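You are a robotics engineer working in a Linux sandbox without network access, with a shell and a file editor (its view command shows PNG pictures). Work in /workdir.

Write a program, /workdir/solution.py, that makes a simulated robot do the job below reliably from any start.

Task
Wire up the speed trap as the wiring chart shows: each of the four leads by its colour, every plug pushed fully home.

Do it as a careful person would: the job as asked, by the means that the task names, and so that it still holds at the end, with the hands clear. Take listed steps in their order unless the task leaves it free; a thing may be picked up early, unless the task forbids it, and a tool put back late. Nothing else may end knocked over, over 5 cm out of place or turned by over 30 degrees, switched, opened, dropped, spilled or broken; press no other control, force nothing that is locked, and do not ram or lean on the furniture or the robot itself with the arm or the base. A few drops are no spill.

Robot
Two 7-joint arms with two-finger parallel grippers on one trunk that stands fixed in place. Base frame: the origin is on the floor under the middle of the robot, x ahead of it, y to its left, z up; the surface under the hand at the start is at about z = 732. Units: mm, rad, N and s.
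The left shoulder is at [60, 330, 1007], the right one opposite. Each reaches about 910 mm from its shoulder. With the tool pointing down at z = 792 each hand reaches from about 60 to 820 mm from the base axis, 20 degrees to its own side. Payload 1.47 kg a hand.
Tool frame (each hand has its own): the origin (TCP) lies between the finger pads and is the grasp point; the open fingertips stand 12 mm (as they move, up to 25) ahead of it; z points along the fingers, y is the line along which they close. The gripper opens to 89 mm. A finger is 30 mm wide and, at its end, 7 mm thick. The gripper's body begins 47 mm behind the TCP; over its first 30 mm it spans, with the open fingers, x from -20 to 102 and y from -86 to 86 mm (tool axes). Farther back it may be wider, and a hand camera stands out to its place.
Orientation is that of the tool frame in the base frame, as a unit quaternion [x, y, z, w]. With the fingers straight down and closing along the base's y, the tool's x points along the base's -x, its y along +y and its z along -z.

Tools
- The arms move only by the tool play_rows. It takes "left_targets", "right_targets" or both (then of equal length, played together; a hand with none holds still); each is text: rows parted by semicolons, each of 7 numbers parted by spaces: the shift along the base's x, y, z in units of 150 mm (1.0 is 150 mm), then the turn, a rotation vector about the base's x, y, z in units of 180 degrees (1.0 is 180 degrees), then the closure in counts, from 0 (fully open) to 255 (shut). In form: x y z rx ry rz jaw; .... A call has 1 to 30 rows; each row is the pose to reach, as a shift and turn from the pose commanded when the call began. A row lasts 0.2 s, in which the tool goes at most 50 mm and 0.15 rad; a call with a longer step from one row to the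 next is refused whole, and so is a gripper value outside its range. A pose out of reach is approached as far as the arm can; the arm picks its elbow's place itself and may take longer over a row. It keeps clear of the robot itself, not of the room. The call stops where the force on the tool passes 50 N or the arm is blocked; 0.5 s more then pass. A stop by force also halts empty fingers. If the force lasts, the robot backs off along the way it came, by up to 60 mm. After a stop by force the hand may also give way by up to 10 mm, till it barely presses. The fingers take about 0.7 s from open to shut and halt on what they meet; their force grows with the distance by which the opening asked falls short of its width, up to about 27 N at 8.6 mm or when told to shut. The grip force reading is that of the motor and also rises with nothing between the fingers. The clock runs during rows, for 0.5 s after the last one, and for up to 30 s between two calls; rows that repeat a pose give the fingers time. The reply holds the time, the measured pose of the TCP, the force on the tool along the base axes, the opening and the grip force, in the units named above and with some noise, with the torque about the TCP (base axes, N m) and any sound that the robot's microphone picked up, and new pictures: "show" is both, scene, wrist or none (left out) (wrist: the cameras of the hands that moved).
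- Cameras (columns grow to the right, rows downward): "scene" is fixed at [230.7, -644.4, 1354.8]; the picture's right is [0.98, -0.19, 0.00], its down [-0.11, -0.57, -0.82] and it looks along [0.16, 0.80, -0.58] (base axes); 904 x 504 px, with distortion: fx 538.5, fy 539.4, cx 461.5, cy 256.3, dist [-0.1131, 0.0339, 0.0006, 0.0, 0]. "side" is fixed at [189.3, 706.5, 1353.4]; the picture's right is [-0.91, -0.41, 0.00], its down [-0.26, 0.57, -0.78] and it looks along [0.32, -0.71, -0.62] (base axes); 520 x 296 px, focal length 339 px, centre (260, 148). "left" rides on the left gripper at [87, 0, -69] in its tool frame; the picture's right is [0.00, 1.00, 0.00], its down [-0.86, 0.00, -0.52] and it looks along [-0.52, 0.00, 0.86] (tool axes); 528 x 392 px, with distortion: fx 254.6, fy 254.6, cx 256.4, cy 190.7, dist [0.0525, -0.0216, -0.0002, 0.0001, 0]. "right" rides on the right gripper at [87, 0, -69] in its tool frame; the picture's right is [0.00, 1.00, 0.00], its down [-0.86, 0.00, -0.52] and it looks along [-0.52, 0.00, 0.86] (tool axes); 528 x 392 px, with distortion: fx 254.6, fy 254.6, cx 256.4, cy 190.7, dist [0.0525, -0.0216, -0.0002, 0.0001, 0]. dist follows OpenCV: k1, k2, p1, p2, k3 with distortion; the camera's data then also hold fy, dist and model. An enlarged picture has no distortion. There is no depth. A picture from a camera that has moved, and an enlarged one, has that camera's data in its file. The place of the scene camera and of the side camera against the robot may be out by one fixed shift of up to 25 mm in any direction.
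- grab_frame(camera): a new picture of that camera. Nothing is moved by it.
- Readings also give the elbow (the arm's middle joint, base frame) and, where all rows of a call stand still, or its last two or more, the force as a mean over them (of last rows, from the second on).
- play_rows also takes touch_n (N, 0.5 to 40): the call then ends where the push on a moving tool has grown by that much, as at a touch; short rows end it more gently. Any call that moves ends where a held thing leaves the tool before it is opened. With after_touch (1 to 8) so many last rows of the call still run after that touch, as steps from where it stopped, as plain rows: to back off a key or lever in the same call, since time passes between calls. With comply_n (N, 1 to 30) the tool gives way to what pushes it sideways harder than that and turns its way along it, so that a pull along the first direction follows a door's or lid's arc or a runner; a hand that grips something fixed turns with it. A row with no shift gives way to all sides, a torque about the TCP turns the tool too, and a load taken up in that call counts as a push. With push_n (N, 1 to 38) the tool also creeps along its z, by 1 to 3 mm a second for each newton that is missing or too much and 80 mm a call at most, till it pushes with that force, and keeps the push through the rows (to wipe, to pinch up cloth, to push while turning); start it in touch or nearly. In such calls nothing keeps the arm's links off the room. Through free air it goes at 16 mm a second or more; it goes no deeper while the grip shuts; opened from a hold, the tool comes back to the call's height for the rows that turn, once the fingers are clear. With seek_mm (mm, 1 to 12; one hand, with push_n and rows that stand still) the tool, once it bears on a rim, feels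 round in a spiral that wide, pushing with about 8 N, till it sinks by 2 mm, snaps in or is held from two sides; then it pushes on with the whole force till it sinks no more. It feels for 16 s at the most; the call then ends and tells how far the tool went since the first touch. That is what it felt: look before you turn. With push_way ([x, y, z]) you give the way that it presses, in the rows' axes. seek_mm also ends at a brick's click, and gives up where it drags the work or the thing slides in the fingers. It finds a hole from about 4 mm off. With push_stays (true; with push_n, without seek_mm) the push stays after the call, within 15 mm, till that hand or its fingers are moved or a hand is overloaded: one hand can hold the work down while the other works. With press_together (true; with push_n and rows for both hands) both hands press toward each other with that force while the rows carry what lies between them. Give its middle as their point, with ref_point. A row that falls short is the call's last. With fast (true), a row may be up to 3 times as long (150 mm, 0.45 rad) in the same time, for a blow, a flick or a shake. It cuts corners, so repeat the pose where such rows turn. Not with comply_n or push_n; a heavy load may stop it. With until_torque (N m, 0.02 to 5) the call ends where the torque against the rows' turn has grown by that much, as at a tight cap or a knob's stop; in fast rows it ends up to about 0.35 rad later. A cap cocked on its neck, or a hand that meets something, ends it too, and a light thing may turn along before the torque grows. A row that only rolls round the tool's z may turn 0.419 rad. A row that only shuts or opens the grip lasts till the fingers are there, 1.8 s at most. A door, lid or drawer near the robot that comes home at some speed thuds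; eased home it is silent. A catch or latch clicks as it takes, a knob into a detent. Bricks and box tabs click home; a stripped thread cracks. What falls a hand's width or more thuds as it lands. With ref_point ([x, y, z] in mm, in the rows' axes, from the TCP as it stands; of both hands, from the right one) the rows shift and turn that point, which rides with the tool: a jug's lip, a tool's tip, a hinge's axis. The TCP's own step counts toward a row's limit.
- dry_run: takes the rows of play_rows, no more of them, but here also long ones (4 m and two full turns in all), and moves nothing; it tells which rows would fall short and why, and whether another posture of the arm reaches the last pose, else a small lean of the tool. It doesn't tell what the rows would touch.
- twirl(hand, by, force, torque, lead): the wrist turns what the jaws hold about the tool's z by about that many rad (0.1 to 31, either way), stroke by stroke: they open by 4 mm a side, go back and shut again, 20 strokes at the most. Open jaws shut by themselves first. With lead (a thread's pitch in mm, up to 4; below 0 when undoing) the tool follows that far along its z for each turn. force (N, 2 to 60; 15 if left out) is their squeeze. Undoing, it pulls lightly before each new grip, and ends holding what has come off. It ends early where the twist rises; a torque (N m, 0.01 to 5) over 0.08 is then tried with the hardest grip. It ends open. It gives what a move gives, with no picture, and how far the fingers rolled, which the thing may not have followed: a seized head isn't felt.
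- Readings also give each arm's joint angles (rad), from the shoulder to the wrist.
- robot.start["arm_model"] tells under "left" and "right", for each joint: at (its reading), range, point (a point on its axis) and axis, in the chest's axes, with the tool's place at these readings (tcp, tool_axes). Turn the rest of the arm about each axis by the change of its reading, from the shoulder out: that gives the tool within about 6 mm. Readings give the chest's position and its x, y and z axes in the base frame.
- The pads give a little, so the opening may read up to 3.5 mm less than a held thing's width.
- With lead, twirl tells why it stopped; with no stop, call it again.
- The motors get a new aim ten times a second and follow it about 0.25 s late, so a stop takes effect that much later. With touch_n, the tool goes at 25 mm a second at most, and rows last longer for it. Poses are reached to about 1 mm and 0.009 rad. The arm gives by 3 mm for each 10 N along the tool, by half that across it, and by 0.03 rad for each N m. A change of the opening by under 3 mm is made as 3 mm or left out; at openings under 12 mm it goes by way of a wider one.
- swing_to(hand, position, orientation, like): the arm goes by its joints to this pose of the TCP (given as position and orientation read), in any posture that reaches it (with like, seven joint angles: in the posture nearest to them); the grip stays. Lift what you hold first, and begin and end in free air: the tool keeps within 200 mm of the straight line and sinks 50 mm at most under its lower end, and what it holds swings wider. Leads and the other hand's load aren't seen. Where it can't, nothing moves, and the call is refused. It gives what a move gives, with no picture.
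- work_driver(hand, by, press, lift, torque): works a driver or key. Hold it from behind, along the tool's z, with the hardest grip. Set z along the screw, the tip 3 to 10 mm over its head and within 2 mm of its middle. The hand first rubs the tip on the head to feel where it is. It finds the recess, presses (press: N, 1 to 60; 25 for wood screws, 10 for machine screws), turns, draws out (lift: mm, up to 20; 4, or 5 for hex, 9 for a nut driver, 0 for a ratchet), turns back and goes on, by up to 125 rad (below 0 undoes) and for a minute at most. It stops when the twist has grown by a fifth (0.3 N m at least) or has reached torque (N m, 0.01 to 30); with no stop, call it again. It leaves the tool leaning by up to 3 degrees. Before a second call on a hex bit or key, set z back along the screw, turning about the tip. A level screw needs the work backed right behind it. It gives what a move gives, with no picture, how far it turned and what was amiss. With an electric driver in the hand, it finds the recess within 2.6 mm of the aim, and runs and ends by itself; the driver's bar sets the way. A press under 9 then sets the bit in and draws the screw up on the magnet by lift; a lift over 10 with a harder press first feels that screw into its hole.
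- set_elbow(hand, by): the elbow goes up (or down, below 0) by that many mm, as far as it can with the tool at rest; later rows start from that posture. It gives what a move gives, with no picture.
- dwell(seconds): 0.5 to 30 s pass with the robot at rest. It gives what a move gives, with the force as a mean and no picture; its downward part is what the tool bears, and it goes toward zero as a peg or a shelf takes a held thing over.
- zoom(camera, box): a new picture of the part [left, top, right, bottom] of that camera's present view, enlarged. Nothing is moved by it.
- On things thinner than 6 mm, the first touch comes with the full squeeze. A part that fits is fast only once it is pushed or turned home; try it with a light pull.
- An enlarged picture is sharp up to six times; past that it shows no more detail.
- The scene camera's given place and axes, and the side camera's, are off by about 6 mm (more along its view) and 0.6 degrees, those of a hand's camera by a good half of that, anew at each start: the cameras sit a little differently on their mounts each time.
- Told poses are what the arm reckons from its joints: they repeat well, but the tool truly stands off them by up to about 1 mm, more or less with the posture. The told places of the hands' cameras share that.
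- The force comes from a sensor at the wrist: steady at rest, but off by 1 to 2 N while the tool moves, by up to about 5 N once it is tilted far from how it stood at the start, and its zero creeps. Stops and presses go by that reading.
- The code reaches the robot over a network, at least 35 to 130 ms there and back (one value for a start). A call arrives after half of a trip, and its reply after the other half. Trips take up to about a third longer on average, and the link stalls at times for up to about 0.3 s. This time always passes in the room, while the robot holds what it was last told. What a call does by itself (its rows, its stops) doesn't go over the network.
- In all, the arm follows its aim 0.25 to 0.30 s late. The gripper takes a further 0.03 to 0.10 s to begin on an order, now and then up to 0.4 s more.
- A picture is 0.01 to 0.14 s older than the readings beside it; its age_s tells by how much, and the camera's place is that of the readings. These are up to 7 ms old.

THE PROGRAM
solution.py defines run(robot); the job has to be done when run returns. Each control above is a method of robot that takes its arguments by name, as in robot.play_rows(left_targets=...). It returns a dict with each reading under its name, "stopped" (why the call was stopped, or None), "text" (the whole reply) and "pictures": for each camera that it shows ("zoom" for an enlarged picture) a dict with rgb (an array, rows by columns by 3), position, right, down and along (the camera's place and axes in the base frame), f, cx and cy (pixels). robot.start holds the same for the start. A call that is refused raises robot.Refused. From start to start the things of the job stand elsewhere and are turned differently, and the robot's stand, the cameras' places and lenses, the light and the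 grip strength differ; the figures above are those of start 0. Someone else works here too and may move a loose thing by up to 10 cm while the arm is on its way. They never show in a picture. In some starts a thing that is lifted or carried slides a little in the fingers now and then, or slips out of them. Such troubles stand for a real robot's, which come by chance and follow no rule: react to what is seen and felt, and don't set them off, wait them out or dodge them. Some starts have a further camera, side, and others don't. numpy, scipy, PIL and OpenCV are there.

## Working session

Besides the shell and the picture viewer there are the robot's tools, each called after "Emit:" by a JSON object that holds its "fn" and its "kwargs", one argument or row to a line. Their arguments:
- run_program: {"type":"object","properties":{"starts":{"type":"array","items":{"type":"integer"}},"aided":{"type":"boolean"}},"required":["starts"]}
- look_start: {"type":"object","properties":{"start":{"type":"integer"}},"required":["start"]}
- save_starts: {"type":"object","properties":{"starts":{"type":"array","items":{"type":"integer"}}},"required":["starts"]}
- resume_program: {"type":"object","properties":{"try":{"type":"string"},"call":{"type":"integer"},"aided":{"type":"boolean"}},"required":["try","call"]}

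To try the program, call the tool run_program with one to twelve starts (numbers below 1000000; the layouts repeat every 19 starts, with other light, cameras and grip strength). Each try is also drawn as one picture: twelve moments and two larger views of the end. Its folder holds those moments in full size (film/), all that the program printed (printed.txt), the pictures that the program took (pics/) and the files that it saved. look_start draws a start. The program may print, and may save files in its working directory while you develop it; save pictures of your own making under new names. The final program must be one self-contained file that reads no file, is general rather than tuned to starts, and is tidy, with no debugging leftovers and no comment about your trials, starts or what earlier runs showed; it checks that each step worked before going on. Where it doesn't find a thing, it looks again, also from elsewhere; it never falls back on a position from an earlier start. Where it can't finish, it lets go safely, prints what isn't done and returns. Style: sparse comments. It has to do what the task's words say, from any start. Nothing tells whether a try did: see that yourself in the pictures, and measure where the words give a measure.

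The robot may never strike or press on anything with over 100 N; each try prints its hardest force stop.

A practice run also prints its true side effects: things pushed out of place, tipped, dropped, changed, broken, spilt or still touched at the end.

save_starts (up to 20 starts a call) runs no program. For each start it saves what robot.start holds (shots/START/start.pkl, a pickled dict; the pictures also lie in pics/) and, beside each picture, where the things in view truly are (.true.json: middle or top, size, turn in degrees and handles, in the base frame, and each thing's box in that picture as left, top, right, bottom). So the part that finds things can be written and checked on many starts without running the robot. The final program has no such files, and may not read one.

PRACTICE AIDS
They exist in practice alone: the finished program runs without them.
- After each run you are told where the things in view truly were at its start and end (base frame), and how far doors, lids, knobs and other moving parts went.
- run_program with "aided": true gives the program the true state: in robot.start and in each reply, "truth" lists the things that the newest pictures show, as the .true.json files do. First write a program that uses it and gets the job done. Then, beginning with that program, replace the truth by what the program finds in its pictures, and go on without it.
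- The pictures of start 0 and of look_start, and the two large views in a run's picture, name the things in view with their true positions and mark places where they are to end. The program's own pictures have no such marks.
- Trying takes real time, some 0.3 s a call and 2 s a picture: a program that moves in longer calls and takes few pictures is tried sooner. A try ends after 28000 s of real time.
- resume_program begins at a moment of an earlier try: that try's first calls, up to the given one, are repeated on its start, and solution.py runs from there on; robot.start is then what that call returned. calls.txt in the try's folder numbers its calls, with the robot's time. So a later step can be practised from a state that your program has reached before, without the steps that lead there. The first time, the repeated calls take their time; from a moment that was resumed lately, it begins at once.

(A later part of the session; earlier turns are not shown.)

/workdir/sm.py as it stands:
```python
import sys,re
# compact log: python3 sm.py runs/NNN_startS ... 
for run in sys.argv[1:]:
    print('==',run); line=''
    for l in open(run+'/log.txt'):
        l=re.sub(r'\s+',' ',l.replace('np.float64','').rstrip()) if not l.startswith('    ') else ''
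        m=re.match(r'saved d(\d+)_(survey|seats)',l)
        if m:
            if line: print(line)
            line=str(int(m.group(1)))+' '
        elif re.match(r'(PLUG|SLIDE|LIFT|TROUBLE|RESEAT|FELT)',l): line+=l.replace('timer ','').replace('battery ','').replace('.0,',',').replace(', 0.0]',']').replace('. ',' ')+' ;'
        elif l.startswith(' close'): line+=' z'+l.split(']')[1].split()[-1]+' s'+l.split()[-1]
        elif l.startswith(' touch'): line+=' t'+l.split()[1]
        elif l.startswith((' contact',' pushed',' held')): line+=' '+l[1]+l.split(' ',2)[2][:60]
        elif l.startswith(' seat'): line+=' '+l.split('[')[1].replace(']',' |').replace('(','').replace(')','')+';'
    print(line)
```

Emit:
{"fn": "run_program", "kwargs": {
  "starts": [9,16,17,18,2,1,4,5,6,7,13,15]
}}

```text
start 9: the program ran to its end; ended at 753 s after 438 calls; force stops 0; side effects: none; picture: runs/015_start9/film.png
truly, at the start (base frame, mm): yellow lead middle [364.0, -123.0, 735.0]; yellow plug middle [394.0, 99.0, 738.0], turned 176.0 degrees; yellow plug middle [331.0, -347.0, 738.0], turned -13.0 degrees; blue lead middle [365.0, -63.0, 735.0]; blue plug middle [316.0, 167.0, 738.0], turned 15.0 degrees; blue plug middle [415.0, -294.0, 738.0], turned 162.0 degrees; red lead middle [363.0, -94.0, 736.0]; red plug middle [444.0, 37.0, 738.0], turned 150.0 degrees; red plug middle [320.0, -239.0, 738.0], turned 0.0 degrees; black lead middle [413.0, 23.0, 736.0]; black plug middle [438.0, 177.0, 738.0], turned -10.0 degrees; black plug middle [403.0, -132.0, 738.0], turned 178.0 degrees; new coil middle [360.0, -450.0, 755.0], turned -82.0 degrees; wiring chart middle [782.0, -14.0, 923.0], turned -89.0 degrees; scrap tray middle [500.0, -450.0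, 746.0], turned -90.0 degrees
truly, at the end (base frame, mm): yellow lead middle [351.0, -57.0, 747.0]; yellow plug middle [458.0, 72.0, 768.0], turned -58.0 degrees; yellow plug middle [458.0, -168.0, 768.0], turned 96.0 degrees; blue lead middle [354.0, -104.0, 748.0]; blue plug middle [458.0, 30.0, 768.0], turned -70.0 degrees; blue plug middle [458.0, -248.0, 768.0], turned -95.0 degrees; red lead middle [373.0, -56.0, 754.0]; red plug middle [456.0, -12.0, 768.0], turned -90.0 degrees; red plug middle [456.0, -93.0, 768.0], turned 79.0 degrees; black lead middle [372.0, 182.0, 763.0]; black plug middle [456.0, 230.0, 768.0], turned 90.0 degrees; black plug middle [456.0, 156.0, 768.0], turned 89.0 degrees; new coil middle [360.0, -450.0, 755.0], turned -82.0 degrees; scrap tray middle [500.0, -450.0, 746.0], turned -90.0 degrees; clamp nut middle [464.0, -670.0, 804.0], turned -90.0 degrees; clamp bridge middle [510.0, -670.0, 802.0], turned -90.0 degrees
[]

start 16: the program ran to its end; ended at 1323 s after 723 calls; force stops 1, the hardest at 55 N; side effects: none; picture: runs/015_start16/film.png
truly, at the start (base frame, mm): yellow lead middle [342.0, -181.0, 735.0]; yellow plug middle [332.0, 46.0, 738.0], turned 13.0 degrees; yellow plug middle [352.0, -409.0, 738.0], turned 150.0 degrees; blue lead middle [505.0, -207.0, 735.0]; blue plug middle [539.0, 26.0, 738.0], turned 12.0 degrees; blue plug middle [470.0, -440.0, 738.0], turned 4.0 degrees; red lead middle [507.0, -226.0, 737.0]; red plug middle [493.0, -71.0, 738.0], turned 6.0 degrees; red plug middle [507.0, -382.0, 738.0], turned 176.0 degrees; black lead middle [509.0, -51.0, 735.0]; black plug middle [538.0, 102.0, 738.0], turned 140.0 degrees; black plug middle [480.0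, -204.0, 738.0], turned 107.0 degrees
truly, at the end (base frame, mm): yellow lead middle [372.0, -169.0, 730.0]; yellow plug middle [277.0, -116.0, 588.0], turned -16.0 degrees; yellow plug middle [557.0, -267.0, 768.0], turned -98.0 degrees; blue lead middle [455.0, -210.0, 747.0]; blue plug middle [558.0, -70.0, 768.0], turned 63.0 degrees; blue plug middle [558.0, -348.0, 768.0], turned 91.0 degrees; red lead middle [473.0, -158.0, 758.0]; red plug middle [556.0, -112.0, 768.0], turned -90.0 degrees; red plug middle [556.0, -193.0, 768.0], turned 91.0 degrees; black lead middle [475.0, 96.0, 758.0]; black plug middle [555.0, 130.0, 769.0], turned -90.0 degrees; black plug middle [556.0, 56.0, 769.0], turned -79.0 degrees; new coil middle [460.0, -550.0, 755.0], turned -82.0 degrees; scrap tray middle [600.0, -550.0, 746.0], turned -90.0 degrees
['timer START']

start 17: the program ran to its end; ended at 847 s after 482 calls; force stops 0; side effects: none; picture: runs/015_start17/film.png
truly, at the start (base frame, mm): yellow lead middle [225.0, -1.0, 735.0]; yellow plug middle [223.0, 227.0, 738.0], turned 7.0 degrees; yellow plug middle [227.0, -229.0, 738.0], turned 22.0 degrees; blue lead middle [421.0, -55.0, 735.0]; blue plug middle [444.0, 180.0, 738.0], turned 1.0 degrees; blue plug middle [405.0, -290.0, 738.0], turned -1.0 degrees; red lead middle [397.0, -153.0, 738.0]; red plug middle [459.0, -10.0, 738.0], turned 160.0 degrees; red plug middle [339.0, -297.0, 738.0], turned -22.0 degrees; black lead middle [404.0, 52.0, 736.0]; black plug middle [363.0, 202.0, 738.0], turned 12.0 degrees; black plug middle [459.0, -94.0, 738.0], turned -147.0 degrees
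truly, at the end (base frame, mm): yellow lead middle [353.0, -48.0, 752.0]; yellow plug middle [458.0, -168.0, 768.0], turned 84.0 degrees; blue lead middle [353.0, -107.0, 747.0]; blue plug middle [458.0, 30.0, 767.0], turned -61.0 degrees; blue plug middle [458.0, -248.0, 768.0], turned 92.0 degrees; red lead middle [372.0, -54.0, 760.0]; red plug middle [456.0, -12.0, 768.0], turned 90.0 degrees; red plug middle [456.0, -93.0, 768.0], turned 90.0 degrees; black lead middle [372.0, 198.0, 752.0]; black plug middle [455.0, 156.0, 769.0], turned -85.0 degrees; new coil middle [360.0, -450.0, 755.0], turned -82.0 degrees; scrap tray middle [500.0, -450.0, 746.0], turned -90.0 degrees; clamp nut middle [464.0, -670.0, 804.0], turned -90.0 degrees; clamp bridge middle [510.0, -670.0, 802.0], turned -90.0 degrees; burnt coil middle [510.0, -670.0, 765.0], turned -90.0 degrees; clamp nut middle [556.0, -670.0, 804.0], turned -90.0 degrees
[]

start 18: the program ran to its end; ended at 714 s after 384 calls; force stops 0; side effects: none; picture: runs/015_start18/film.png
truly, at the start (base frame, mm): yellow lead middle [228.0, 80.0, 735.0]; yellow plug middle [219.0, 308.0, 738.0], turned 9.0 degrees; yellow plug middle [238.0, -148.0, 738.0], turned 21.0 degrees; blue lead middle [394.0, 5.0, 737.0]; blue plug middle [442.0, 234.0, 738.0], turned -2.0 degrees; blue plug middle [344.0, -225.0, 737.0], turned -160.0 degrees; red lead middle [387.0, 32.0, 735.0]; red plug middle [343.0, 181.0, 738.0], turned -169.0 degrees; red plug middle [432.0, -118.0, 738.0], turned 27.0 degrees; black lead middle [421.0, 161.0, 735.0]; black plug middle [397.0, 314.0, 738.0], turned 32.0 degrees; black plug middle [438.0, 6.0, 738.0], turned 169.0 degrees
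truly, at the end (base frame, mm): yellow lead middle [351.0, 52.0, 749.0]; yellow plug middle [458.0, 172.0, 768.0], turned -88.0 degrees; yellow plug middle [458.0, -68.0, 768.0], turned -80.0 degrees; blue lead middle [355.0, -4.0, 750.0]; blue plug middle [458.0, 130.0, 768.0], turned 90.0 degrees; blue plug middle [458.0, -148.0, 768.0], turned -90.0 degrees; red lead middle [372.0, 45.0, 752.0]; red plug middle [456.0, 88.0, 768.0], turned -89.0 degrees; red plug middle [456.0, 7.0, 768.0], turned -89.0 degrees; black lead middle [373.0, 299.0, 758.0]; black plug middle [456.0, 330.0, 768.0], turned -89.0 degrees; black plug middle [455.0, 256.0, 769.0], turned -82.0 degrees; new coil middle [360.0, -350.0, 755.0], turned -82.0 degrees; clamp nut middle [464.0, -570.0, 804.0], turned -90.0 degrees; clamp bridge middle [510.0, -570.0, 802.0], turned -90.0 degrees; burnt coil middle [510.0, -570.0, 765.0], turned -90.0 degrees
[]

start 2: the program ran to its end; ended at 858 s after 447 calls; force stops 1, the hardest at 50 N; side effects: none; picture: runs/015_start2/film.png
truly, at the start (base frame, mm): yellow lead middle [417.0, -201.0, 734.0]; yellow plug middle [460.0, 23.0, 738.0], turned 172.0 degrees; yellow plug middle [376.0, -426.0, 736.0], turned -5.0 degrees; blue lead middle [395.0, -182.0, 736.0]; blue plug middle [381.0, 54.0, 738.0], turned 5.0 degrees; blue plug middle [413.0, -418.0, 737.0], turned -149.0 degrees; red lead middle [406.0, -193.0, 736.0]; red plug middle [343.0, -53.0, 738.0], turned 30.0 degrees; red plug middle [445.0, -343.0, 738.0], turned -171.0 degrees; black lead middle [384.0, -10.0, 735.0]; black plug middle [333.0, 136.0, 738.0], turned 180.0 degrees; black plug middle [435.0, -158.0, 738.0], turned 12.0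 degrees; new coil middle [410.0, -550.0, 755.0], turned -82.0 degrees; scrap tray middle [550.0, -550.0, 746.0], turned -90.0 degrees
truly, at the end (base frame, mm): yellow lead middle [401.0, -150.0, 749.0]; yellow plug middle [508.0, -28.0, 768.0], turned -91.0 degrees; yellow plug middle [508.0, -268.0, 768.0], turned -90.0 degrees; blue lead middle [403.0, -208.0, 750.0]; blue plug middle [508.0, -70.0, 768.0], turned 93.0 degrees; blue plug middle [508.0, -348.0, 768.0], turned -90.0 degrees; red lead middle [423.0, -149.0, 752.0]; red plug middle [506.0, -112.0, 768.0], turned 89.0 degrees; red plug middle [506.0, -193.0, 768.0], turned 90.0 degrees; black lead middle [422.0, 92.0, 754.0]; black plug middle [506.0, 130.0, 768.0], turned -89.0 degrees; black plug middle [505.0, 56.0, 769.0], turned -73.0 degrees; new coil middle [410.0, -550.0, 755.0], turned -82.0 degrees; scrap tray middle [550.0, -550.0, 746.0], turned -90.0 degrees; clamp nut middle [514.0, -770.0, 804.0], turned -90.0 degrees
[]

start 1: the program ran to its end; ended at 688 s after 383 calls; force stops 0; side effects: none; picture: runs/015_start1/film.png
truly, at the start (base frame, mm): yellow lead middle [357.0, -32.0, 735.0]; yellow plug middle [329.0, 193.0, 738.0], turned 17.0 degrees; yellow plug middle [345.0, -257.0, 738.0], turned 0.0 degrees; blue lead middle [413.0, -122.0, 735.0]; blue plug middle [408.0, 113.0, 738.0], turned 9.0 degrees; blue plug middle [418.0, -359.0, 738.0], turned 44.0 degrees; red lead middle [335.0, -114.0, 735.0]; red plug middle [337.0, 42.0, 738.0], turned 13.0 degrees; red plug middle [329.0, -270.0, 738.0], turned 172.0 degrees; black lead middle [374.0, 98.0, 735.0]; black plug middle [394.0, 252.0, 738.0], turned 172.0 degrees; black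 plug middle [354.0, -56.0, 738.0], turned -11.0 degrees; new coil middle [360.0, -450.0, 755.0], turned -82.0 degrees; scrap tray middle [500.0, -450.0, 746.0], turned -90.0 degrees; wiring chart middle [785.0, -8.0, 923.0], turned -90.0 degrees
truly, at the end (base frame, mm): yellow lead middle [350.0, -49.0, 749.0]; yellow plug middle [458.0, 72.0, 768.0], turned 37.0 degrees; yellow plug middle [457.0, -168.0, 768.0], turned 89.0 degrees; blue lead middle [354.0, -112.0, 747.0]; blue plug middle [458.0, 30.0, 768.0], turned -86.0 degrees; blue plug middle [458.0, -248.0, 768.0], turned 91.0 degrees; red lead middle [371.0, -57.0, 761.0]; red plug middle [456.0, -12.0, 768.0], turned -93.0 degrees; red plug middle [456.0, -93.0, 768.0], turned -92.0 degrees; black lead middle [372.0, 196.0, 752.0]; black plug middle [456.0, 230.0, 768.0], turned 89.0 degrees; black plug middle [456.0, 156.0, 768.0], turned -87.0 degrees; new coil middle [360.0, -450.0, 755.0], turned -82.0 degrees; scrap tray middle [500.0, -450.0, 746.0], turned -90.0 degrees; clamp nut middle [464.0, -670.0, 804.0], turned -90.0 degrees; clamp bridge middle [510.0, -670.0, 802.0], turned -90.0 degrees
[]

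start 4: the program crashed; ended at 47 s after 37 calls; force stops 0; side effects: none; picture: runs/015_start4/film.png
truly, at the start (base frame, mm): yellow lead middle [235.0, 2.0, 735.0]; yellow plug middle [244.0, 229.0, 738.0], turned 4.0 degrees; yellow plug middle [226.0, -226.0, 738.0], turned 17.0 degrees; blue lead middle [325.0, -62.0, 735.0]; blue plug middle [281.0, 169.0, 738.0], turned 27.0 degrees; blue plug middle [372.0, -293.0, 738.0], turned 8.0 degrees; red lead middle [353.0, -50.0, 736.0]; red plug middle [346.0, 102.0, 738.0], turned 18.0 degrees; red plug middle [327.0, -202.0, 738.0], turned 176.0 degrees; black lead middle [405.0, 51.0, 735.0]; black plug middle [387.0, 206.0, 738.0], turned 159.0 degrees; black plug middle [423.0, -103.0, 738.0], turned 33.0 degrees; wiring chart middle [778.0, 34.0, 923.0], turned -90.0 degrees; new coil middle [360.0, -400.0, 755.0], turned -82.0 degrees; scrap tray middle [500.0, -400.0, 746.0], turned -90.0 degrees
truly, at the end (base frame, mm): yellow lead middle [235.0, 2.0, 735.0]; yellow plug middle [244.0, 229.0, 738.0], turned 4.0 degrees; yellow plug middle [226.0, -226.0, 738.0], turned 17.0 degrees; blue lead middle [325.0, -62.0, 735.0]; blue plug middle [281.0, 169.0, 738.0], turned 27.0 degrees; blue plug middle [372.0, -293.0, 738.0], turned 8.0 degrees; red lead middle [353.0, -50.0, 736.0]; red plug middle [346.0, 102.0, 738.0], turned 18.0 degrees; red plug middle [327.0, -202.0, 738.0], turned 176.0 degrees; black lead middle [405.0, 51.0, 735.0]; black plug middle [387.0, 206.0, 738.0], turned 159.0 degrees; black plug middle [423.0, -103.0, 738.0], turned 33.0 degrees; new coil middle [360.0, -400.0, 755.0], turned -82.0 degrees; clamp nut middle [464.0, -620.0, 804.0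], turned -90.0 degrees; scrap tray middle [500.0, -400.0, 746.0], turned -90.0 degrees; clamp bridge middle [510.0, -620.0, 802.0], turned -90.0 degrees
Traceback (most recent call last):
  File "solution.py", line 1291, in run
    bench.find_units()
    ~~~~~~~~~~~~~~~~^^
  File "solution.py", line 1040, in find_units
    self.park()
    ~~~~~~~~~^^
  File "solution.py", line 1026, in park
    hand.swing(*pose, PARKED)
    ~~~~~~~~~~^^^^^^^^^^^^^^^
  File "solution.py", line 234, in swing
    self.read(self.robot.swing_to(hand=self.name, position=self.frame.base(at).tolist(),
              ~~~~~~~~~~~~~~~~~~~^^^^^^^^^^^^^^^^^^^^^^^^^^^^^^^^^^^^^^^^^^^^^^^^^^^^^^^
Refused: it found no way there; nothing moved

start 5: the program ran to its end; ended at 812 s after 442 calls; force stops 1, the hardest at 50 N; side effects: none; picture: runs/015_start5/film.png
truly, at the start (base frame, mm): yellow lead middle [269.0, -102.0, 734.0]; yellow plug middle [267.0, 126.0, 738.0], turned 179.0 degrees; yellow plug middle [274.0, -330.0, 737.0], turned 24.0 degrees; blue lead middle [344.0, -86.0, 735.0]; blue plug middle [306.0, 147.0, 738.0], turned 11.0 degrees; blue plug middle [389.0, -318.0, 738.0], turned -149.0 degrees; red lead middle [364.0, -43.0, 735.0]; red plug middle [348.0, 112.0, 738.0], turned -179.0 degrees; red plug middle [378.0, -198.0, 738.0], turned 32.0 degrees; black lead middle [405.0, 62.0, 735.0]; black plug middle [427.0, 216.0, 738.0], turned 147.0 degrees; black plug middle [384.0, -93.0, 738.0], turned 3.0 degrees; wiring chart middle [784.0, -10.0, 923.0], turned -90.0 degrees; new coil middle [360.0, -450.0, 755.0], turned -82.0 degrees; scrap tray middle [500.0, -450.0, 746.0], turned -90.0 degrees
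truly, at the end (base frame, mm): yellow lead middle [352.0, -46.0, 753.0]; yellow plug middle [458.0, 72.0, 768.0], turned 90.0 degrees; yellow plug middle [458.0, -168.0, 768.0], turned 92.0 degrees; blue lead middle [352.0, -110.0, 750.0]; blue plug middle [458.0, 30.0, 768.0], turned -88.0 degrees; blue plug middle [458.0, -248.0, 768.0], turned -89.0 degrees; red lead middle [372.0, -48.0, 753.0]; red plug middle [456.0, -12.0, 768.0], turned 88.0 degrees; red plug middle [456.0, -93.0, 768.0], turned -91.0 degrees; black lead middle [373.0, 201.0, 752.0]; black plug middle [456.0, 230.0, 768.0], turned 89.0 degrees; black plug middle [456.0, 156.0, 768.0], turned 97.0 degrees; new coil middle [360.0, -450.0, 755.0], turned -82.0 degrees; scrap tray middle [500.0, -450.0, 746.0], turned -90.0 degrees; clamp nut middle [464.0, -670.0, 804.0], turned -90.0 degrees; clamp bridge middle [510.0, -670.0, 802.0], turned -90.0 degrees
[]

start 6: the program ran to its end; ended at 618 s after 350 calls; force stops 0; side effects: none; picture: runs/015_start6/film.png
truly, at the start (base frame, mm): yellow lead middle [235.0, -3.0, 735.0]; yellow plug middle [230.0, 225.0, 738.0], turned 8.0 degrees; yellow plug middle [240.0, -231.0, 738.0], turned 20.0 degrees; blue lead middle [333.0, -32.0, 735.0]; blue plug middle [283.0, 199.0, 738.0], turned 18.0 degrees; blue plug middle [383.0, -262.0, 738.0], turned 19.0 degrees; red lead middle [314.0, -125.0, 735.0]; red plug middle [322.0, 31.0, 738.0], turned 172.0 degrees; red plug middle [307.0, -280.0, 738.0], turned 102.0 degrees; black lead middle [380.0, -7.0, 735.0]; black plug middle [354.0, 146.0, 738.0], turned 162.0 degrees; black plug middle [406.0, -161.0, 738.0], turned 36.0 degrees; new coil middle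 [360.0, -450.0, 755.0], turned -82.0 degrees; scrap tray middle [500.0, -450.0, 746.0], turned -90.0 degrees; wiring chart middle [788.0, -17.0, 923.0], turned -91.0 degrees
truly, at the end (base frame, mm): yellow lead middle [350.0, -49.0, 749.0]; yellow plug middle [458.0, 72.0, 768.0], turned -97.0 degrees; yellow plug middle [458.0, -168.0, 768.0], turned 87.0 degrees; blue lead middle [355.0, -109.0, 747.0]; blue plug middle [458.0, 30.0, 768.0], turned -89.0 degrees; blue plug middle [458.0, -248.0, 768.0], turned 101.0 degrees; red lead middle [372.0, -57.0, 761.0]; red plug middle [456.0, -12.0, 768.0], turned 90.0 degrees; red plug middle [456.0, -93.0, 768.0], turned 90.0 degrees; black lead middle [372.0, 197.0, 752.0]; black plug middle [456.0, 230.0, 768.0], turned -79.0 degrees; black plug middle [456.0, 156.0, 768.0], turned -89.0 degrees; new coil middle [360.0, -450.0, 755.0], turned -82.0 degrees; scrap tray middle [500.0, -450.0, 746.0], turned -90.0 degrees; clamp nut middle [464.0, -670.0, 804.0], turned -90.0 degrees; clamp bridge middle [510.0, -670.0, 802.0], turned -90.0 degrees
[]

start 7: the program ran to its end; ended at 707 s after 375 calls; force stops 2, the hardest at 50 N; side effects: none; picture: runs/015_start7/film.png
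truly, at the start (base frame, mm): yellow lead middle [280.0, -70.0, 735.0]; yellow plug middle [281.0, 158.0, 738.0], turned 6.0 degrees; yellow plug middle [280.0, -298.0, 738.0], turned 19.0 degrees; blue lead middle [349.0, -193.0, 734.0]; blue plug middle [365.0, 42.0, 738.0], turned 174.0 degrees; blue plug middle [334.0, -429.0, 737.0], turned 19.0 degrees; red lead middle [419.0, -219.0, 735.0]; red plug middle [383.0, -67.0, 738.0], turned -175.0 degrees; red plug middle [455.0, -370.0, 738.0], turned 174.0 degrees; black lead middle [408.0, 5.0, 735.0]; black plug middle [367.0, 155.0, 738.0], turned 168.0 degrees; black plug middle [449.0, -146.0, 738.0], turned 42.0 degrees; new coil middle [410.0, -550.0, 755.0], turned -82.0 degrees; wiring chart middle [837.0, -101.0, 923.0], turned -88.0 degrees
truly, at the end (base frame, mm): yellow lead middle [401.0, -148.0, 752.0]; yellow plug middle [508.0, -28.0, 768.0], turned 91.0 degrees; yellow plug middle [508.0, -268.0, 768.0], turned 90.0 degrees; blue lead middle [404.0, -211.0, 748.0]; blue plug middle [508.0, -70.0, 768.0], turned -37.0 degrees; blue plug middle [508.0, -348.0, 768.0], turned 88.0 degrees; red lead middle [422.0, -151.0, 753.0]; red plug middle [506.0, -112.0, 768.0], turned -88.0 degrees; red plug middle [506.0, -193.0, 768.0], turned -87.0 degrees; black lead middle [422.0, 97.0, 753.0]; black plug middle [505.0, 130.0, 767.0], turned -71.0 degrees; black plug middle [505.0, 56.0, 769.0], turned -84.0 degrees; new coil middle [410.0, -550.0, 755.0], turned -82.0 degrees; scrap tray middle [550.0, -550.0, 746.0], turned -90.0 degrees; clamp nut middle [514.0, -770.0, 804.0], turned -90.0 degrees
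[]

start 13: the program ran to its end; ended at 625 s after 344 calls; force stops 0; side effects: none; picture: runs/015_start13/film.png
truly, at the start (base frame, mm): yellow lead middle [232.0, 18.0, 735.0]; yellow plug middle [230.0, 246.0, 738.0], turned 7.0 degrees; yellow plug middle [234.0, -210.0, 738.0], turned 20.0 degrees; blue lead middle [400.0, -139.0, 735.0]; blue plug middle [395.0, 96.0, 738.0], turned 12.0 degrees; blue plug middle [402.0, -375.0, 738.0], turned 11.0 degrees; red lead middle [389.0, 25.0, 736.0]; red plug middle [342.0, 172.0, 738.0], turned 14.0 degrees; red plug middle [431.0, -124.0, 738.0], turned -174.0 degrees; black lead middle [358.0, 98.0, 738.0]; black plug middle [326.0, 249.0, 738.0], turned -170.0 degrees; black plug middle [362.0, -57.0, 738.0], turned 1.0 degrees; wiring chart middle [784.0, -10.0, 923.0], turned -90.0 degrees
truly, at the end (base frame, mm): yellow lead middle [351.0, -48.0, 751.0]; yellow plug middle [458.0, 72.0, 768.0], turned 91.0 degrees; yellow plug middle [458.0, -168.0, 768.0], turned 88.0 degrees; blue lead middle [353.0, -111.0, 748.0]; blue plug middle [458.0, 30.0, 768.0], turned -56.0 degrees; blue plug middle [458.0, -248.0, 768.0], turned -84.0 degrees; red lead middle [372.0, -48.0, 754.0]; red plug middle [456.0, -12.0, 768.0], turned -90.0 degrees; red plug middle [456.0, -93.0, 768.0], turned -89.0 degrees; black lead middle [371.0, 194.0, 756.0]; black plug middle [456.0, 230.0, 768.0], turned 90.0 degrees; black plug middle [456.0, 156.0, 768.0], turned -97.0 degrees; new coil middle [360.0, -450.0, 755.0], turned -82.0 degrees; scrap tray middle [500.0, -450.0, 746.0], turned -90.0 degrees; clamp nut middle [464.0, -670.0, 804.0], turned -90.0 degrees; clamp bridge middle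 [510.0, -670.0, 802.0], turned -90.0 degrees
[]

start 15: the program ran to its end; ended at 733 s after 400 calls; force stops 2, the hardest at 50 N; side effects: none; picture: runs/015_start15/film.png
truly, at the start (base frame, mm): yellow lead middle [240.0, -35.0, 735.0]; yellow plug middle [232.0, 193.0, 738.0], turned 8.0 degrees; yellow plug middle [247.0, -263.0, 738.0], turned 21.0 degrees; blue lead middle [329.0, -138.0, 735.0]; blue plug middle [290.0, 95.0, 738.0], turned 15.0 degrees; blue plug middle [369.0, -371.0, 738.0], turned 17.0 degrees; red lead middle [416.0, -131.0, 735.0]; red plug middle [431.0, 24.0, 738.0], turned 169.0 degrees; red plug middle [400.0, -286.0, 738.0], turned 95.0 degrees; black lead middle [384.0, 90.0, 735.0]; black plug middle [376.0, 246.0, 738.0], turned 156.0 degrees; black plug middle [392.0, -65.0, 738.0], turned 27.0 degrees; new coil middle [360.0, -450.0, 755.0], turned -82.0 degrees; scrap tray middle [500.0, -450.0, 746.0], turned -90.0 degrees; wiring chart middle [786.0, -5.0, 923.0], turned -90.0 degrees
truly, at the end (base frame, mm): yellow lead middle [350.0, -48.0, 752.0]; yellow plug middle [458.0, 72.0, 768.0], turned 91.0 degrees; yellow plug middle [458.0, -168.0, 768.0], turned 90.0 degrees; blue lead middle [353.0, -111.0, 747.0]; blue plug middle [458.0, 30.0, 768.0], turned -85.0 degrees; blue plug middle [458.0, -248.0, 768.0], turned 112.0 degrees; red lead middle [372.0, -58.0, 761.0]; red plug middle [456.0, -12.0, 768.0], turned -90.0 degrees; red plug middle [456.0, -93.0, 768.0], turned -92.0 degrees; black lead middle [372.0, 197.0, 753.0]; black plug middle [456.0, 230.0, 768.0], turned -88.0 degrees; black plug middle [456.0, 156.0, 768.0], turned -88.0 degrees; new coil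 middle [360.0, -450.0, 755.0], turned -82.0 degrees; scrap tray middle [500.0, -450.0, 746.0], turned -90.0 degrees; clamp nut middle [464.0, -670.0, 804.0], turned -90.0 degrees; clamp bridge middle [510.0, -670.0, 802.0], turned -90.0 degrees
[]
```

```bash
cd /workdir && python3 sm.py runs/015_start16 runs/015_start17 runs/015_start9 runs/015_start2
```

```text
== runs/015_start16
1 FELT left [-180 30 25.] -0.0 732.1 ;FELT right [-170 -190 25.] -1.1 732.2 ;
2 SLIDE OUT left 8 0 [-38 93 28.] [[-41, -41]] ; t-0.3
3 PLUG OUT left ; z8.1 s1.22 t0.3 c[-9.4 -0.4 -0.3] p[-2.8 -0.2 -0.2] 0.08 p[-0.8 -1.1 -2.8] 0.02 p[ 2.4 -0.9 -5.1] 0.01TROUBLE the plug didn't go home ;
6 PLUG OUT left ; z12. s0.83TROUBLE the plug is too near the units ;
8 LIFT OUT left 10 20.0 [-65 120 30.] [[-24, 14, -4.0]] ; t5.0 h12.4 0
9 PLUG OUT left ; z12.1 s0.92 t6.6 c[-6.6 0.1 0.3] p[-6.2 0.8 -0.7] 0.02 p[-5.7 -0.3 -2.1] 0.02 p[-5.1 -1. -3. ] 0.01TROUBLE the plug didn't go home ;
12 SLIDE POWER left 7 0 [-129 13 28.] [[11, 41]] ; t-0.5
13 LIFT POWER right 6 20.0 [-82 -8 26.] [[14, 4, -0.0]] ; t0.0 h12.4 0
14 PLUG POWER right ; z6. s1.1 t0.0 c[-9.4 -0.3 -0.8] p[-1.3 -2.1 0.6] 0.05 p[ 0.8 -0.6 0.4] 0.01 snap
17 PLUG COIL left ; z6.8 s1.0 t0.2 c[-8.5 -0.3 -0.3] p[-2.6 0.4 0.3] 0.04 p[ 1.6 -0.5 -0.2] 0.01 snap
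20 PLUG OUT right ; z6.4 s1.12 t0.2 c[-8.3 -0.6 -0.7] p[-2.5 -1.1 0.8] 0.03 p[ 2. -0.6 0.5] 0.01 snap
23 LIFT trap COIL right 18 14.0 [-103 -249 28.] [[-41, 41, -2.0]] ; t0.2 h2.4 0
24 PLUG trap COIL right ; z6.7 s1.0 t0.0 c[-8.2 -0.4 -0.4] p[-3.3 -0.1 2.6] 0.07 p[-3.3 -0.6 1.8] 0.02 p[ 2.1 -0.5 1.1] 0.01 snap
27 PLUG trap GATE A right ; z7.1 s0.83 t0.1 c[-9.9 -0.7 -0.6] p[-2.6 -0.4 0.6] 0.02 p[ 1.3 -0.6 -0. ] 0.01 snap
30 PLUG trap GATE B right ; z5.8 s0.83 t-0.1 c[-9.4 -0.5 -1. ] p[-2. -0.5 1. ] 0.05 p[ 2.2 -0.4 -0.6] 0.02 snap
33 PLUG START left ; z6. s1.0 t0.2 c[-11. -0.3 -0.7] p[-2.7 -0.5 1.4] 0.06 p[ 1.4 -0.8 -0.7] 0.02 snap
36 SLIDE STOP left 40 0 [-41 -49 28.] [[-116, -31]] ; t-0.3
37 SLIDE STOP left 13 0 [-146 -67 28.] [[-30, 30]] ; t-0.2
38 TROUBLE not home any more START ;PLUG START left ; z5.8 s0.53TROUBLE the yellow plug isn't where it was ;
40 PLUG START left ; z4. s0.51TROUBLE the yellow plug isn't where it was ;
42 PLUG STOP left ; z6.9 s1.0 t0.2 c[-11.7 -0.4 -0.7] p[-3.8 -0.4 -0.1] 0.05 p[ 0.7 -0.6 -1.3] 0.02 snap
45 SLIDE START left 27 0 [-231 -186 28.] [[60, 104]] ; t-0.3
46 PLUG START left ; z4. s0.53TROUBLE the yellow plug isn't where it was ;
48 PLUG START left ; z4. s0.52TROUBLE the yellow plug isn't where it was ;
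50 LIFT START left 27 20.0 [-268 -147 26.] [[85, 85]] ; t0.1 h2.8 0
51 PLUG START left ; z4. s0.5TROUBLE the yellow plug isn't where it was ;
53 PLUG START left ; z6.1 s0.5TROUBLE the yellow plug isn't where it was ;
55 LIFT START left 30 20.0 [-267 -110 26.] [[85, 85, -0.0]] ; t0.1 h2.8 0
56 PLUG START left ; z21.9 s0.5TROUBLE the yellow plug isn't where it was ; -0.2, 0.8 | 2.0; -0.3, -0.4 | 2.0; -0.3, 0.2 | 2.0; 1.1, 1.0 | 2.0; -0.1, 0.2 | 2.0; 0.0, 0.0 | 2.0; 0.1, 0.3 | 2.0;
== runs/015_start17
1 FELT left [-190 30 25.] 1.5 732.3 ;FELT right [-200 -190 25.] -0.7 732.7 ;
2 PLUG OUT left ; z8. s1.01 t0.3 c[-11.2 0.2 -0.1] p[-5.9 -0. 1.1] 0.05 p[-0.9 0.6 -1.9] 0.02 snap
5 LIFT POWER left 19 14.0 [-74 -24 26.] [[-37, 65]] ; t0.3 h2.3 0
6 PLUG POWER right ; z6.7 s1.21 t0.3 c[-9.8 0.5 -0.1] p[-4.1 0.8 2.1] 0.03 p[0.6 0.7 1.3] 0.01 snap
9 LIFT COIL left 18 14.0 [ -82 -125 26.] [[-41, 41]] ; t0.6 h2.8 0
10 PLUG trap COIL right ; z5.4 s1.0 t0.1 c[-8.6 0.8 -0.4] p[-2.4 2.1 -0.4] 0.08 p[ 1.7 1.2 -0.9] 0.01 snap
13 PLUG COIL left ; z6.4 s0.99 t0.4 c[-8.2 0.3 -0.8] p[-1. 1.3 1. ] 0.08 p[ 2. 0.5 -1.1] 0.02 snap
16 SLIDE trap GATE A left 8 0 [-242 -263 28.] [[56, 15]] ; t-0.2
17 PLUG trap GATE A right ; z6. s1.0 t-0.0 c[-11.9 0.3 -0.3] p[-3.4 0.9 -0.4] 0.02 p[ 1.8 1.2 -1.4] 0.02 snap
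20 SLIDE trap GATE B left 2 0 [ -62 -325 28.] [[-15, 0]] ; t0.1
21 PLUG trap GATE B right ; z6.4 s0.95 t0.1 c[-11.4 0.4 -0.4] p[-3.1 1.4 -0.2] 0.08 p[-2.4 0.6 -2.1] 0.02 p[ 2.5 0.8 -4.3] 0.01TROUBLE the plug didn't go home ;
24 PLUG trap GATE B right ; z7. s0.95 t0.2 c[-12.9 -0.2 -0.1] p[-4.4 0.5 -0. ] 0.02 p[-2.7 1. -1.8] 0.02 p[ 2.1 0.8 -3.9] 0.01TROUBLE the plug didn't go home ;
27 LIFT trap GATE B left 9 20.0 [ -83 -350 26.] [[-24, 14, -1.0]] ; t0.5 h12.4 0
28 PLUG trap GATE B right ; z4.1 s0.98 t-0.0 c[-9.7 0.5 -0.3] p[ 3.3 0.9 -0.5] 0.03 snap
31 PLUG START left ; z6.3 s1.0 t0.4 c[-11.4 0.6 -0.6] p[-3.2 1.7 0.8] 0.06 p[ 1. 0.9 -0.1] 0.01 snap
34 SLIDE STOP left 10 0 [-51 40 28.] [[-72, -19]] ; t-0.0
35 PLUG STOP left ; z6. s1.0 t0.4 c[-11.9 0.2 -0.2] p[-4.1 0.5 1. ] 0.03 p[ 1.3 0.5 -1.5] 0.02 snap 0.5, 1.2 | 2.0; -0.1, 0.6 | 2.0; -0.7, 0.3 | 2.0; -0.5, 0.5 | 2.0; 0.1, 0.0 | 2.0; -0.2, 0.3 | 2.0; 0.2, 0.0 | 2.0; 0.5, 0.0 | 2.0;
== runs/015_start9
1 FELT left [-220 30 25.] -0.1 731.8 ;FELT right [-220 -190 25.] -0.6 733.5 ;
2 SLIDE OUT left 8 0 [-38 69 28.] [[-56, -15]] ; t-0.5
3 PLUG OUT left ; z10. s1.13 t4.5 c[-11.3 0.1 -0.5] p[-5.2 -1.5 3.9] 0.06 p[-4.3 -0.3 1.4] 0.02 p[-1.5 -0.4 -1.1] 0.01TROUBLE the plug didn't go home ;
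6 PLUG OUT left ; z8. s0.98 t0.1 c[-7.2 -0.4 -0.9] p[-3.2 -0.5 -0.5] 0.01 p[ 1.9 -0.6 -0.7] 0.02 snap
9 LIFT POWER left 17 20.0 [ -70 -117 26.] [[-104, 60]] ; t0.1 h12.2 0
10 PLUG POWER right ; z8.4 s1.14 t0.4 c[-11.6 0.5 -1. ] p[-6.1 0.5 -0.1] 0.04 p[-2.1 1.2 -0.9] 0.02 snap
13 PLUG trap COIL right ; z7.1 s0.91 t-0.0 c[-9.3 1.8 -0.3] p[-4. 2.3 1.8] 0.05 p[0.6 2.2 0.2] 0.02 snap
16 SLIDE COIL left 33 0 [-45 -46 28.] [[-93, 34], [-72, 19]] ; t-0.4
17 PLUG COIL left ; z5.6 s1.0 t0.3 c[-8.8 -0.1 -0.2] p[-3.7 -3.4 -1.2] 0.11 p[ 1.4 -0.7 -0.9] 0.02 snap
20 SLIDE trap GATE B left 4 0 [ -63 -319 28.] [[-28, 0]] ; t-0.6
21 PLUG trap GATE B right ; z5.4 s1.0 t0.2 c[-13.4 0.9 -0.4] p[-5.1 1.7 0.8] 0.03 p[ 0.4 2.2 -0.6] 0.02 snap
24 PLUG trap GATE A right ; z6. s0.84 t-0.1 c[-14.3 -0.5 -0.1] p[-5.2 1.7 0.4] 0.03 p[ 0. 2.1 -0.1] 0.02 snap
27 SLIDE STOP left 10 0 [-154 47 28.] [[-30, -30]] ; t-0.4
28 PLUG STOP left ; z7.1 s1.0 t0.0 c[-14. -0.7 0.6] p[-4.4 -0.5 -0.5] 0.03 p[ 0.3 -0.6 -1.4] 0.02 snap
31 SLIDE START left 4 0 [-138 34 28.] [[-14, -24]] ; t-0.3
32 PLUG START left ; z5.6 s0.99 t0.2 c[-11.4 -0.6 -0.9] p[-4.7 -0.9 -0.5] 0.02 p[ 0.5 -0.6 -1.3] 0.01 snap -0.5, 0.2 | 2.0; -0.2, 0.1 | 2.0; -0.3, 0.1 | 2.0; -0.1, 0.0 | 2.0; 0.2, 1.3 | 2.0; -0.2, 1.5 | 2.0; 0.9, 1.4 | 2.0; 1.0, 1.4 | 2.0;
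== runs/015_start2
1 FELT left [-220 40 25.] 0.6 732.2 ;FELT right [-220 -190 25.] 1.1 732.4 ;
2 PLUG OUT left ; z6. s1.14 t0.1 c[-6.1 0. -0.3] p[-0.9 0.6 1.1] 0.06 p[ 3.1 -0. -1.1] 0.02 snap
5 LIFT POWER left 60 20.0 [ -91 -109 26.] [[-47, 82]] ; t3.5 h12.5 0
6 SLIDE POWER right 12 0 [-150 9 28.] [[20, 20]] ; t2.6
7 PLUG POWER right ; z6.2 s1.13 t0.3 c[-9.4 -0.5 -0.1] p[-3.8 0.1 2.2] 0.05 p[ 1.2 -0.4 1.4] 0.01 snap
10 PLUG trap COIL right ; z5.3 s1.0 t0.2 c[-9.1 -0.5 -0.2] p[-2.5 0. -2.1] 0.04 p[-3. -0.5 -2.9] 0.01 p[-0.6 -0.3 -3.8] 0.01TROUBLE the plug didn't go home ;
13 PLUG trap COIL right ; z5.1 s1.0 t0.3 c[-8.3 -0.4 0.1] p[-2.5 -0.5 0.2] 0.03 p[ 1.8 -0.6 -0.4] 0.01 snap
16 LIFT COIL left 11 14.0 [-184 -30 26.] [[-14, -24]] ; t0.0 h2.9 0
17 PLUG COIL left ; z6.4 s1.0 t0.0 c[-9.3 -0.4 -0.3] p[-3.6 -1.2 0.5] 0.04 p[ 0.7 -0.8 -0.3] 0.02 snap
20 LIFT trap GATE A right 6 20.0 [-144 -397 26.] [[-14, 4]] ; t0.3 h12.5 0
21 PLUG trap GATE B right ; z5.6 s0.96 t0.4 c[-11.8 -0.3 0.3] p[-3.9 1.1 0.9] 0.07 p[ 0.9 -0.2 0.6] 0.02 snap
24 PLUG trap GATE A right ; z4.6 s0.97 t0.2 c[-14.3 -0.3 0.3] p[-6.9 -0.4 2.5] 0.02 p[ 0.5 -0.6 0.5] 0.02 snap
27 PLUG STOP left ; z6.2 s1.0 t-0.1 c[-12.1 -0.6 -1. ] p[-2.6 1. 0.1] 0.07 p[ 1. -0.5 -0.8] 0.01 snap
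30 SLIDE START left 6 0 [-72 37 28.] [[-30, -30]] ; t-0.5
31 PLUG START left ; z6. s0.99 t0.2 c[-11.5 -0.5 -0.9] p[-2.9 0.5 0.8] 0.07 p[ 0.8 -0.7 -0.3] 0.01 snap -0.5, 0.5 | 2.0; -0.6, -0.5 | 2.0; -0.3, 0.2 | 2.0; -0.2, 0.0 | 2.0; -0.3, 0.5 | 2.0; -0.3, 0.5 | 2.0; -0.4, 0.3 | 2.0; -0.4, 0.5 | 2.0;
```

```bash
cd /workdir && tail -20 runs/015_start4/log.txt | cut -c1-260; grep -h -i "force" runs/015_start{16,2,5,7,15}/log.txt | grep -v "seek\|felt" | cut -c1-330 | head -20
```

```text
    r [394.7 -48.5 886.9] off [0.4 0.3 0.8] 0.007 w 88.7 0.1 F [-0.63 -0.04  0.16] j7 -1.677  t 19.7 
    r [ 409.8 -118.5  853.4] off [-0.4 -0.9  0.2] 0.008 w 88.7 0.0 F [-2.02 -0.38  0.29] j7 -1.145  t 21.2 
    r [432.4  47.9 872.9] off [0.4 0.9 0.2] 0.005 w 88.7 0.0 F [-1.98  0.09  0.48] j7 -1.477  t 23.3 
    r [411.4  91.5 875.8] off [-0.8 -0.  -0.5] 0.002 w 88.7 0.0 F [-1.56 -0.33  0.25] j7 -1.7  t 25.1 
    r [454.5 -48.5 910.2] off [0.6 0.2 0.2] 0.008 w 88.7 0.0 F [-0.53 -0.74 -0.03] j7 -2.473  t 27.0 
    r [ 428.9 -108.2  872.9] off [ 0.2 -0.1 -0.1] 0.006 w 88.7 0.0 F [-0.94 -0.34 -0.04] j7 -1.988  t 29.0 
adjust 32 [1 1 3 4 5 6 6 3 3] [ 1.5   1.15 -4.08  0.49  0.53 -0.48 -5.87  0.35 -0.23  0.24] 0.18051248019298408
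    l [-194.5    7.7  288.1] off [ 0.  -0.7 -0.5] 0.007 w 88.7 0.1 F [-0.36047243 -0.50966619  0.02      ] j7 -2.358  t 32.3 
    r [-194.5 -307.7  288.1] off [-0.5 -0.7  0. ] 0.008 w 88.7 0.1 F [-1.05147322 -0.60745706  0.14      ] j7 -2.1  t 32.3 
    l [-82.8  67.7 259.5] off [0.4 0.9 0.6] 0.004 w 88.7 0.1 F [ 0.26002769  0.02975906 -0.11      ] j7 -2.943  t 34.2 
    r [ -82.8 -367.7  259.5] off [1.  0.2 0.1] 0.009 w 88.7 0.0 F [ 0.85999748 -0.00208133 -0.83      ] j7 -2.571  t 34.2 
    l [-17.  -13.7 242.6] off [-0.3  0.1 -0.2] 0.006 w 88.7 0.0 F [-0.10016675 -0.17990726  0.43      ] j7 -2.808  t 35.9 
    r [ -17.  -286.3  242.6] off [-0.2  0.5  0.1] 0.008 w 88.7 0.0 F [ 0.90038459  0.1578214  -0.88      ] j7 -2.436  t 35.9 
saved d001_survey
   black 3.7 273 ([-83, 85, 7], 96, 0.86) ([-47, -225, 6], -84, 0.82)
   red 4.0 270 ([-143, -323, 6], -93, 1.0) ([-124, -19, 7], 108, 0.99)
   blue 3.9 432 ([-188, 45, 7], 101, 1.0) ([-99, -414, 3], -83, 0.9)
   yellow 4.0 414 ([-226, 105, 7], 88, 1.0) ([-244, -345, 7], -92, 1.0)
    l [-149.4  316.6  288.6] off [-0.3  0.   0.3] 0.007 w 88.7 0.0 F [-9.26643095e-05 -9.99999571e-02 -3.00000000e-01] j7 -2.705  t 46.6 
    r [-151.  -561.5  288.2] off [-0.8 -0.6  0.2] 0.006 w 88.7 0.0 F [-0.00048403 -0.19999941 -0.2       ] j7 -2.393  t 46.6 
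    l [-180.   30.   17.] off [ 0.6 -0.4  8. ] 0.005 w 19.6 0.4 F [0.09986316 0.20006836 0.3       ] j7 -2.248 stopped in row 10 (left hand): the force on the tool changed by as much as was asked; the commanded pose now l t 63.6 
    r [-170. -190.   17.] off [-0.   0.3  6.9] 0.003 w 19.6 0.1 F [-3.61770568e-05 -9.99999935e-02  6.00000000e-01] j7 -2.878 stopped in row 10 (right hand): the force on the tool changed by as much as was asked; the commanded pose now  t 75.0 
    l [-38.   93.3  22. ] off [0.4 0.  5.7] 0.005 w 0.0 19.2 F [0.19974255 0.40012862 1.        ] j7 -2.581 stopped in row 12 (left hand): the force on the tool changed by as much as was asked; the commanded pose now l t 108.6 
    l [-75.6  84.7  22. ] off [ 0.1 -0.3  3.3] 0.007 w 19.6 0.0 F [0.09974257 0.40006427 0.3       ] j7 -0.773 stopped in row 10 (left hand): the force on the tool changed by as much as was asked; the commanded pose now l t 145.0 
    l [-22.1 158.   55.6] off [-10.4  -0.4  -0.3] 0.002 w 12.0 24.0 F [-0.29942076 -0.90019287 -0.5       ] j7 -2.534 stopped in row 7 (left hand): the force on the tool changed by as much as was asked; the commanded pose now li t 156.5 
    l [-75.4  84.3  25.3] off [0.5 0.2 3.1] 0.008 w 12.4 23.8 F [0.6999355  0.10045045 0.2       ] j7 -0.761 stopped in row 9 (left hand): the force on the tool changed by as much as was asked; the commanded pose now li t 189.2 
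    l [-88.8 133.9  25.5] off [ 0.4 -0.5  4.2] 0.003 w 12.4 23.7 F [6.99999855e-01 4.50472971e-04 2.00000000e-01] j7 -1.271 stopped in row 9 (left hand): the force on the tool changed by as much as was asked; the commanded pose now li t 258.1 
    l [-22.1 158.   55.6] off [-7.6  0.1  0.3] 0.002 w 12.4 24.1 F [-0.99987109 -0.20064349  0.        ] j7 -2.431 stopped in row 10 (left hand): the force on the tool changed by as much as was asked; the commanded pose now l t 304.2 
    l [-86.5 127.5  31.6] off [0.4 0.5 7.5] 0.002 w 12.0 24.4 F [0.59974246 0.40038604 0.9       ] j7 -0.867 stopped in row 8 (left hand): the force on the tool changed by as much as was asked; the commanded pose now li t 336.1 
    l [-128.5   12.7   22. ] off [0.1 0.3 5.5] 0.005 w 0.0 18.6 F [9.99999793e-02 6.43532816e-05 1.30000000e+00] j7 -2.271 stopped in row 12 (left hand): the force on the tool changed by as much as was asked; the commanded pose now l t 370.1 
    r [-81.7  -7.7  22. ] off [ 0.1 -0.3  3. ] 0.006 w 20.4 0.1 F [ 0.09984796 -0.40003798  0.2       ] j7 -1.775 stopped in row 9 (right hand): the force on the tool changed by as much as was asked; the commanded pose now l t 404.4 
    r [-67.3  -3.8  25.5] off [ 0.6  0.1 -0.4] 0.002 w 12.0 23.9 F [ 0.19996198 -0.10007601  0.1       ] j7 -1.784 stopped in row 9 (right hand): the force on the tool changed by as much as was asked; the commanded pose now l t 412.8 
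    r [-74.4   3.6  22. ] off [-0.2  0.2  3. ] 0.004 w 20.4 0.0 F [ 0.29992396 -0.20011401  0.4       ] j7 -2.103 stopped in row 9 (right hand): the force on the tool changed by as much as was asked; the commanded pose now l t 444.9 
    r [-22.   84.1  55.8] off [-10.4  -0.3  -0.8] 0.008 w 12.0 24.0 F [-0.30079816 -2.09988582 -1.7       ] j7 -2.639 stopped in row 6 (right hand): the force on the tool changed by as much as was asked; the commanded pose now l t 454.7 
    l [-109.6  -38.4   22. ] off [0.7 0.5 3.2] 0.003 w 19.6 0.0 F [9.99999793e-02 6.43532816e-05 4.00000000e-01] j7 -0.305 stopped in row 10 (left hand): the force on the tool changed by as much as was asked; the commanded pose now l t 509.2 
    l [-22.  -84.   55.5] off [-9.5 -0.3 -0.3] 0.003 w 12.0 23.9 F [ 0.30090088 -1.39980665 -0.5       ] j7 -2.033 stopped in row 8 (left hand): the force on the tool changed by as much as was asked; the commanded pose now li t 521.1 
    r [-87.2 175.9  22. ] off [0.2 0.  3.2] 0.008 w 20.4 0.1 F [-2.28052802e-04 -5.99999957e-01  4.00000000e-01] j7 -1.719 stopped in row 10 (right hand): the force on the tool changed by as much as was asked; the commanded pose now  t 579.7 
    r [-22.  158.1  55.6] off [-9.3 -0.6 -0.7] 0.008 w 12.4 23.9 F [-0.20030406 -0.79992392 -0.2       ] j7 -2.26 stopped in row 8 (right hand): the force on the tool changed by as much as was asked; the commanded pose now l t 589.1 
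    r [-103. -249.   22.] off [ 0.6 -0.1  3.2] 0.003 w 14.8 0.0 F [ 0.19992397 -0.200076    0.4       ] j7 -1.916 stopped in row 10 (right hand): the force on the tool changed by as much as was asked; the commanded pose now  t 639.8 
    r [-140.8 -273.7   22. ] off [0.1 0.1 3. ] 0.004 w 19.6 0.0 F [ 0.29992396 -0.20011401  0.1       ] j7 -1.944 stopped in row 10 (right hand): the force on the tool changed by as much as was asked; the commanded pose now  t 680.2 
```

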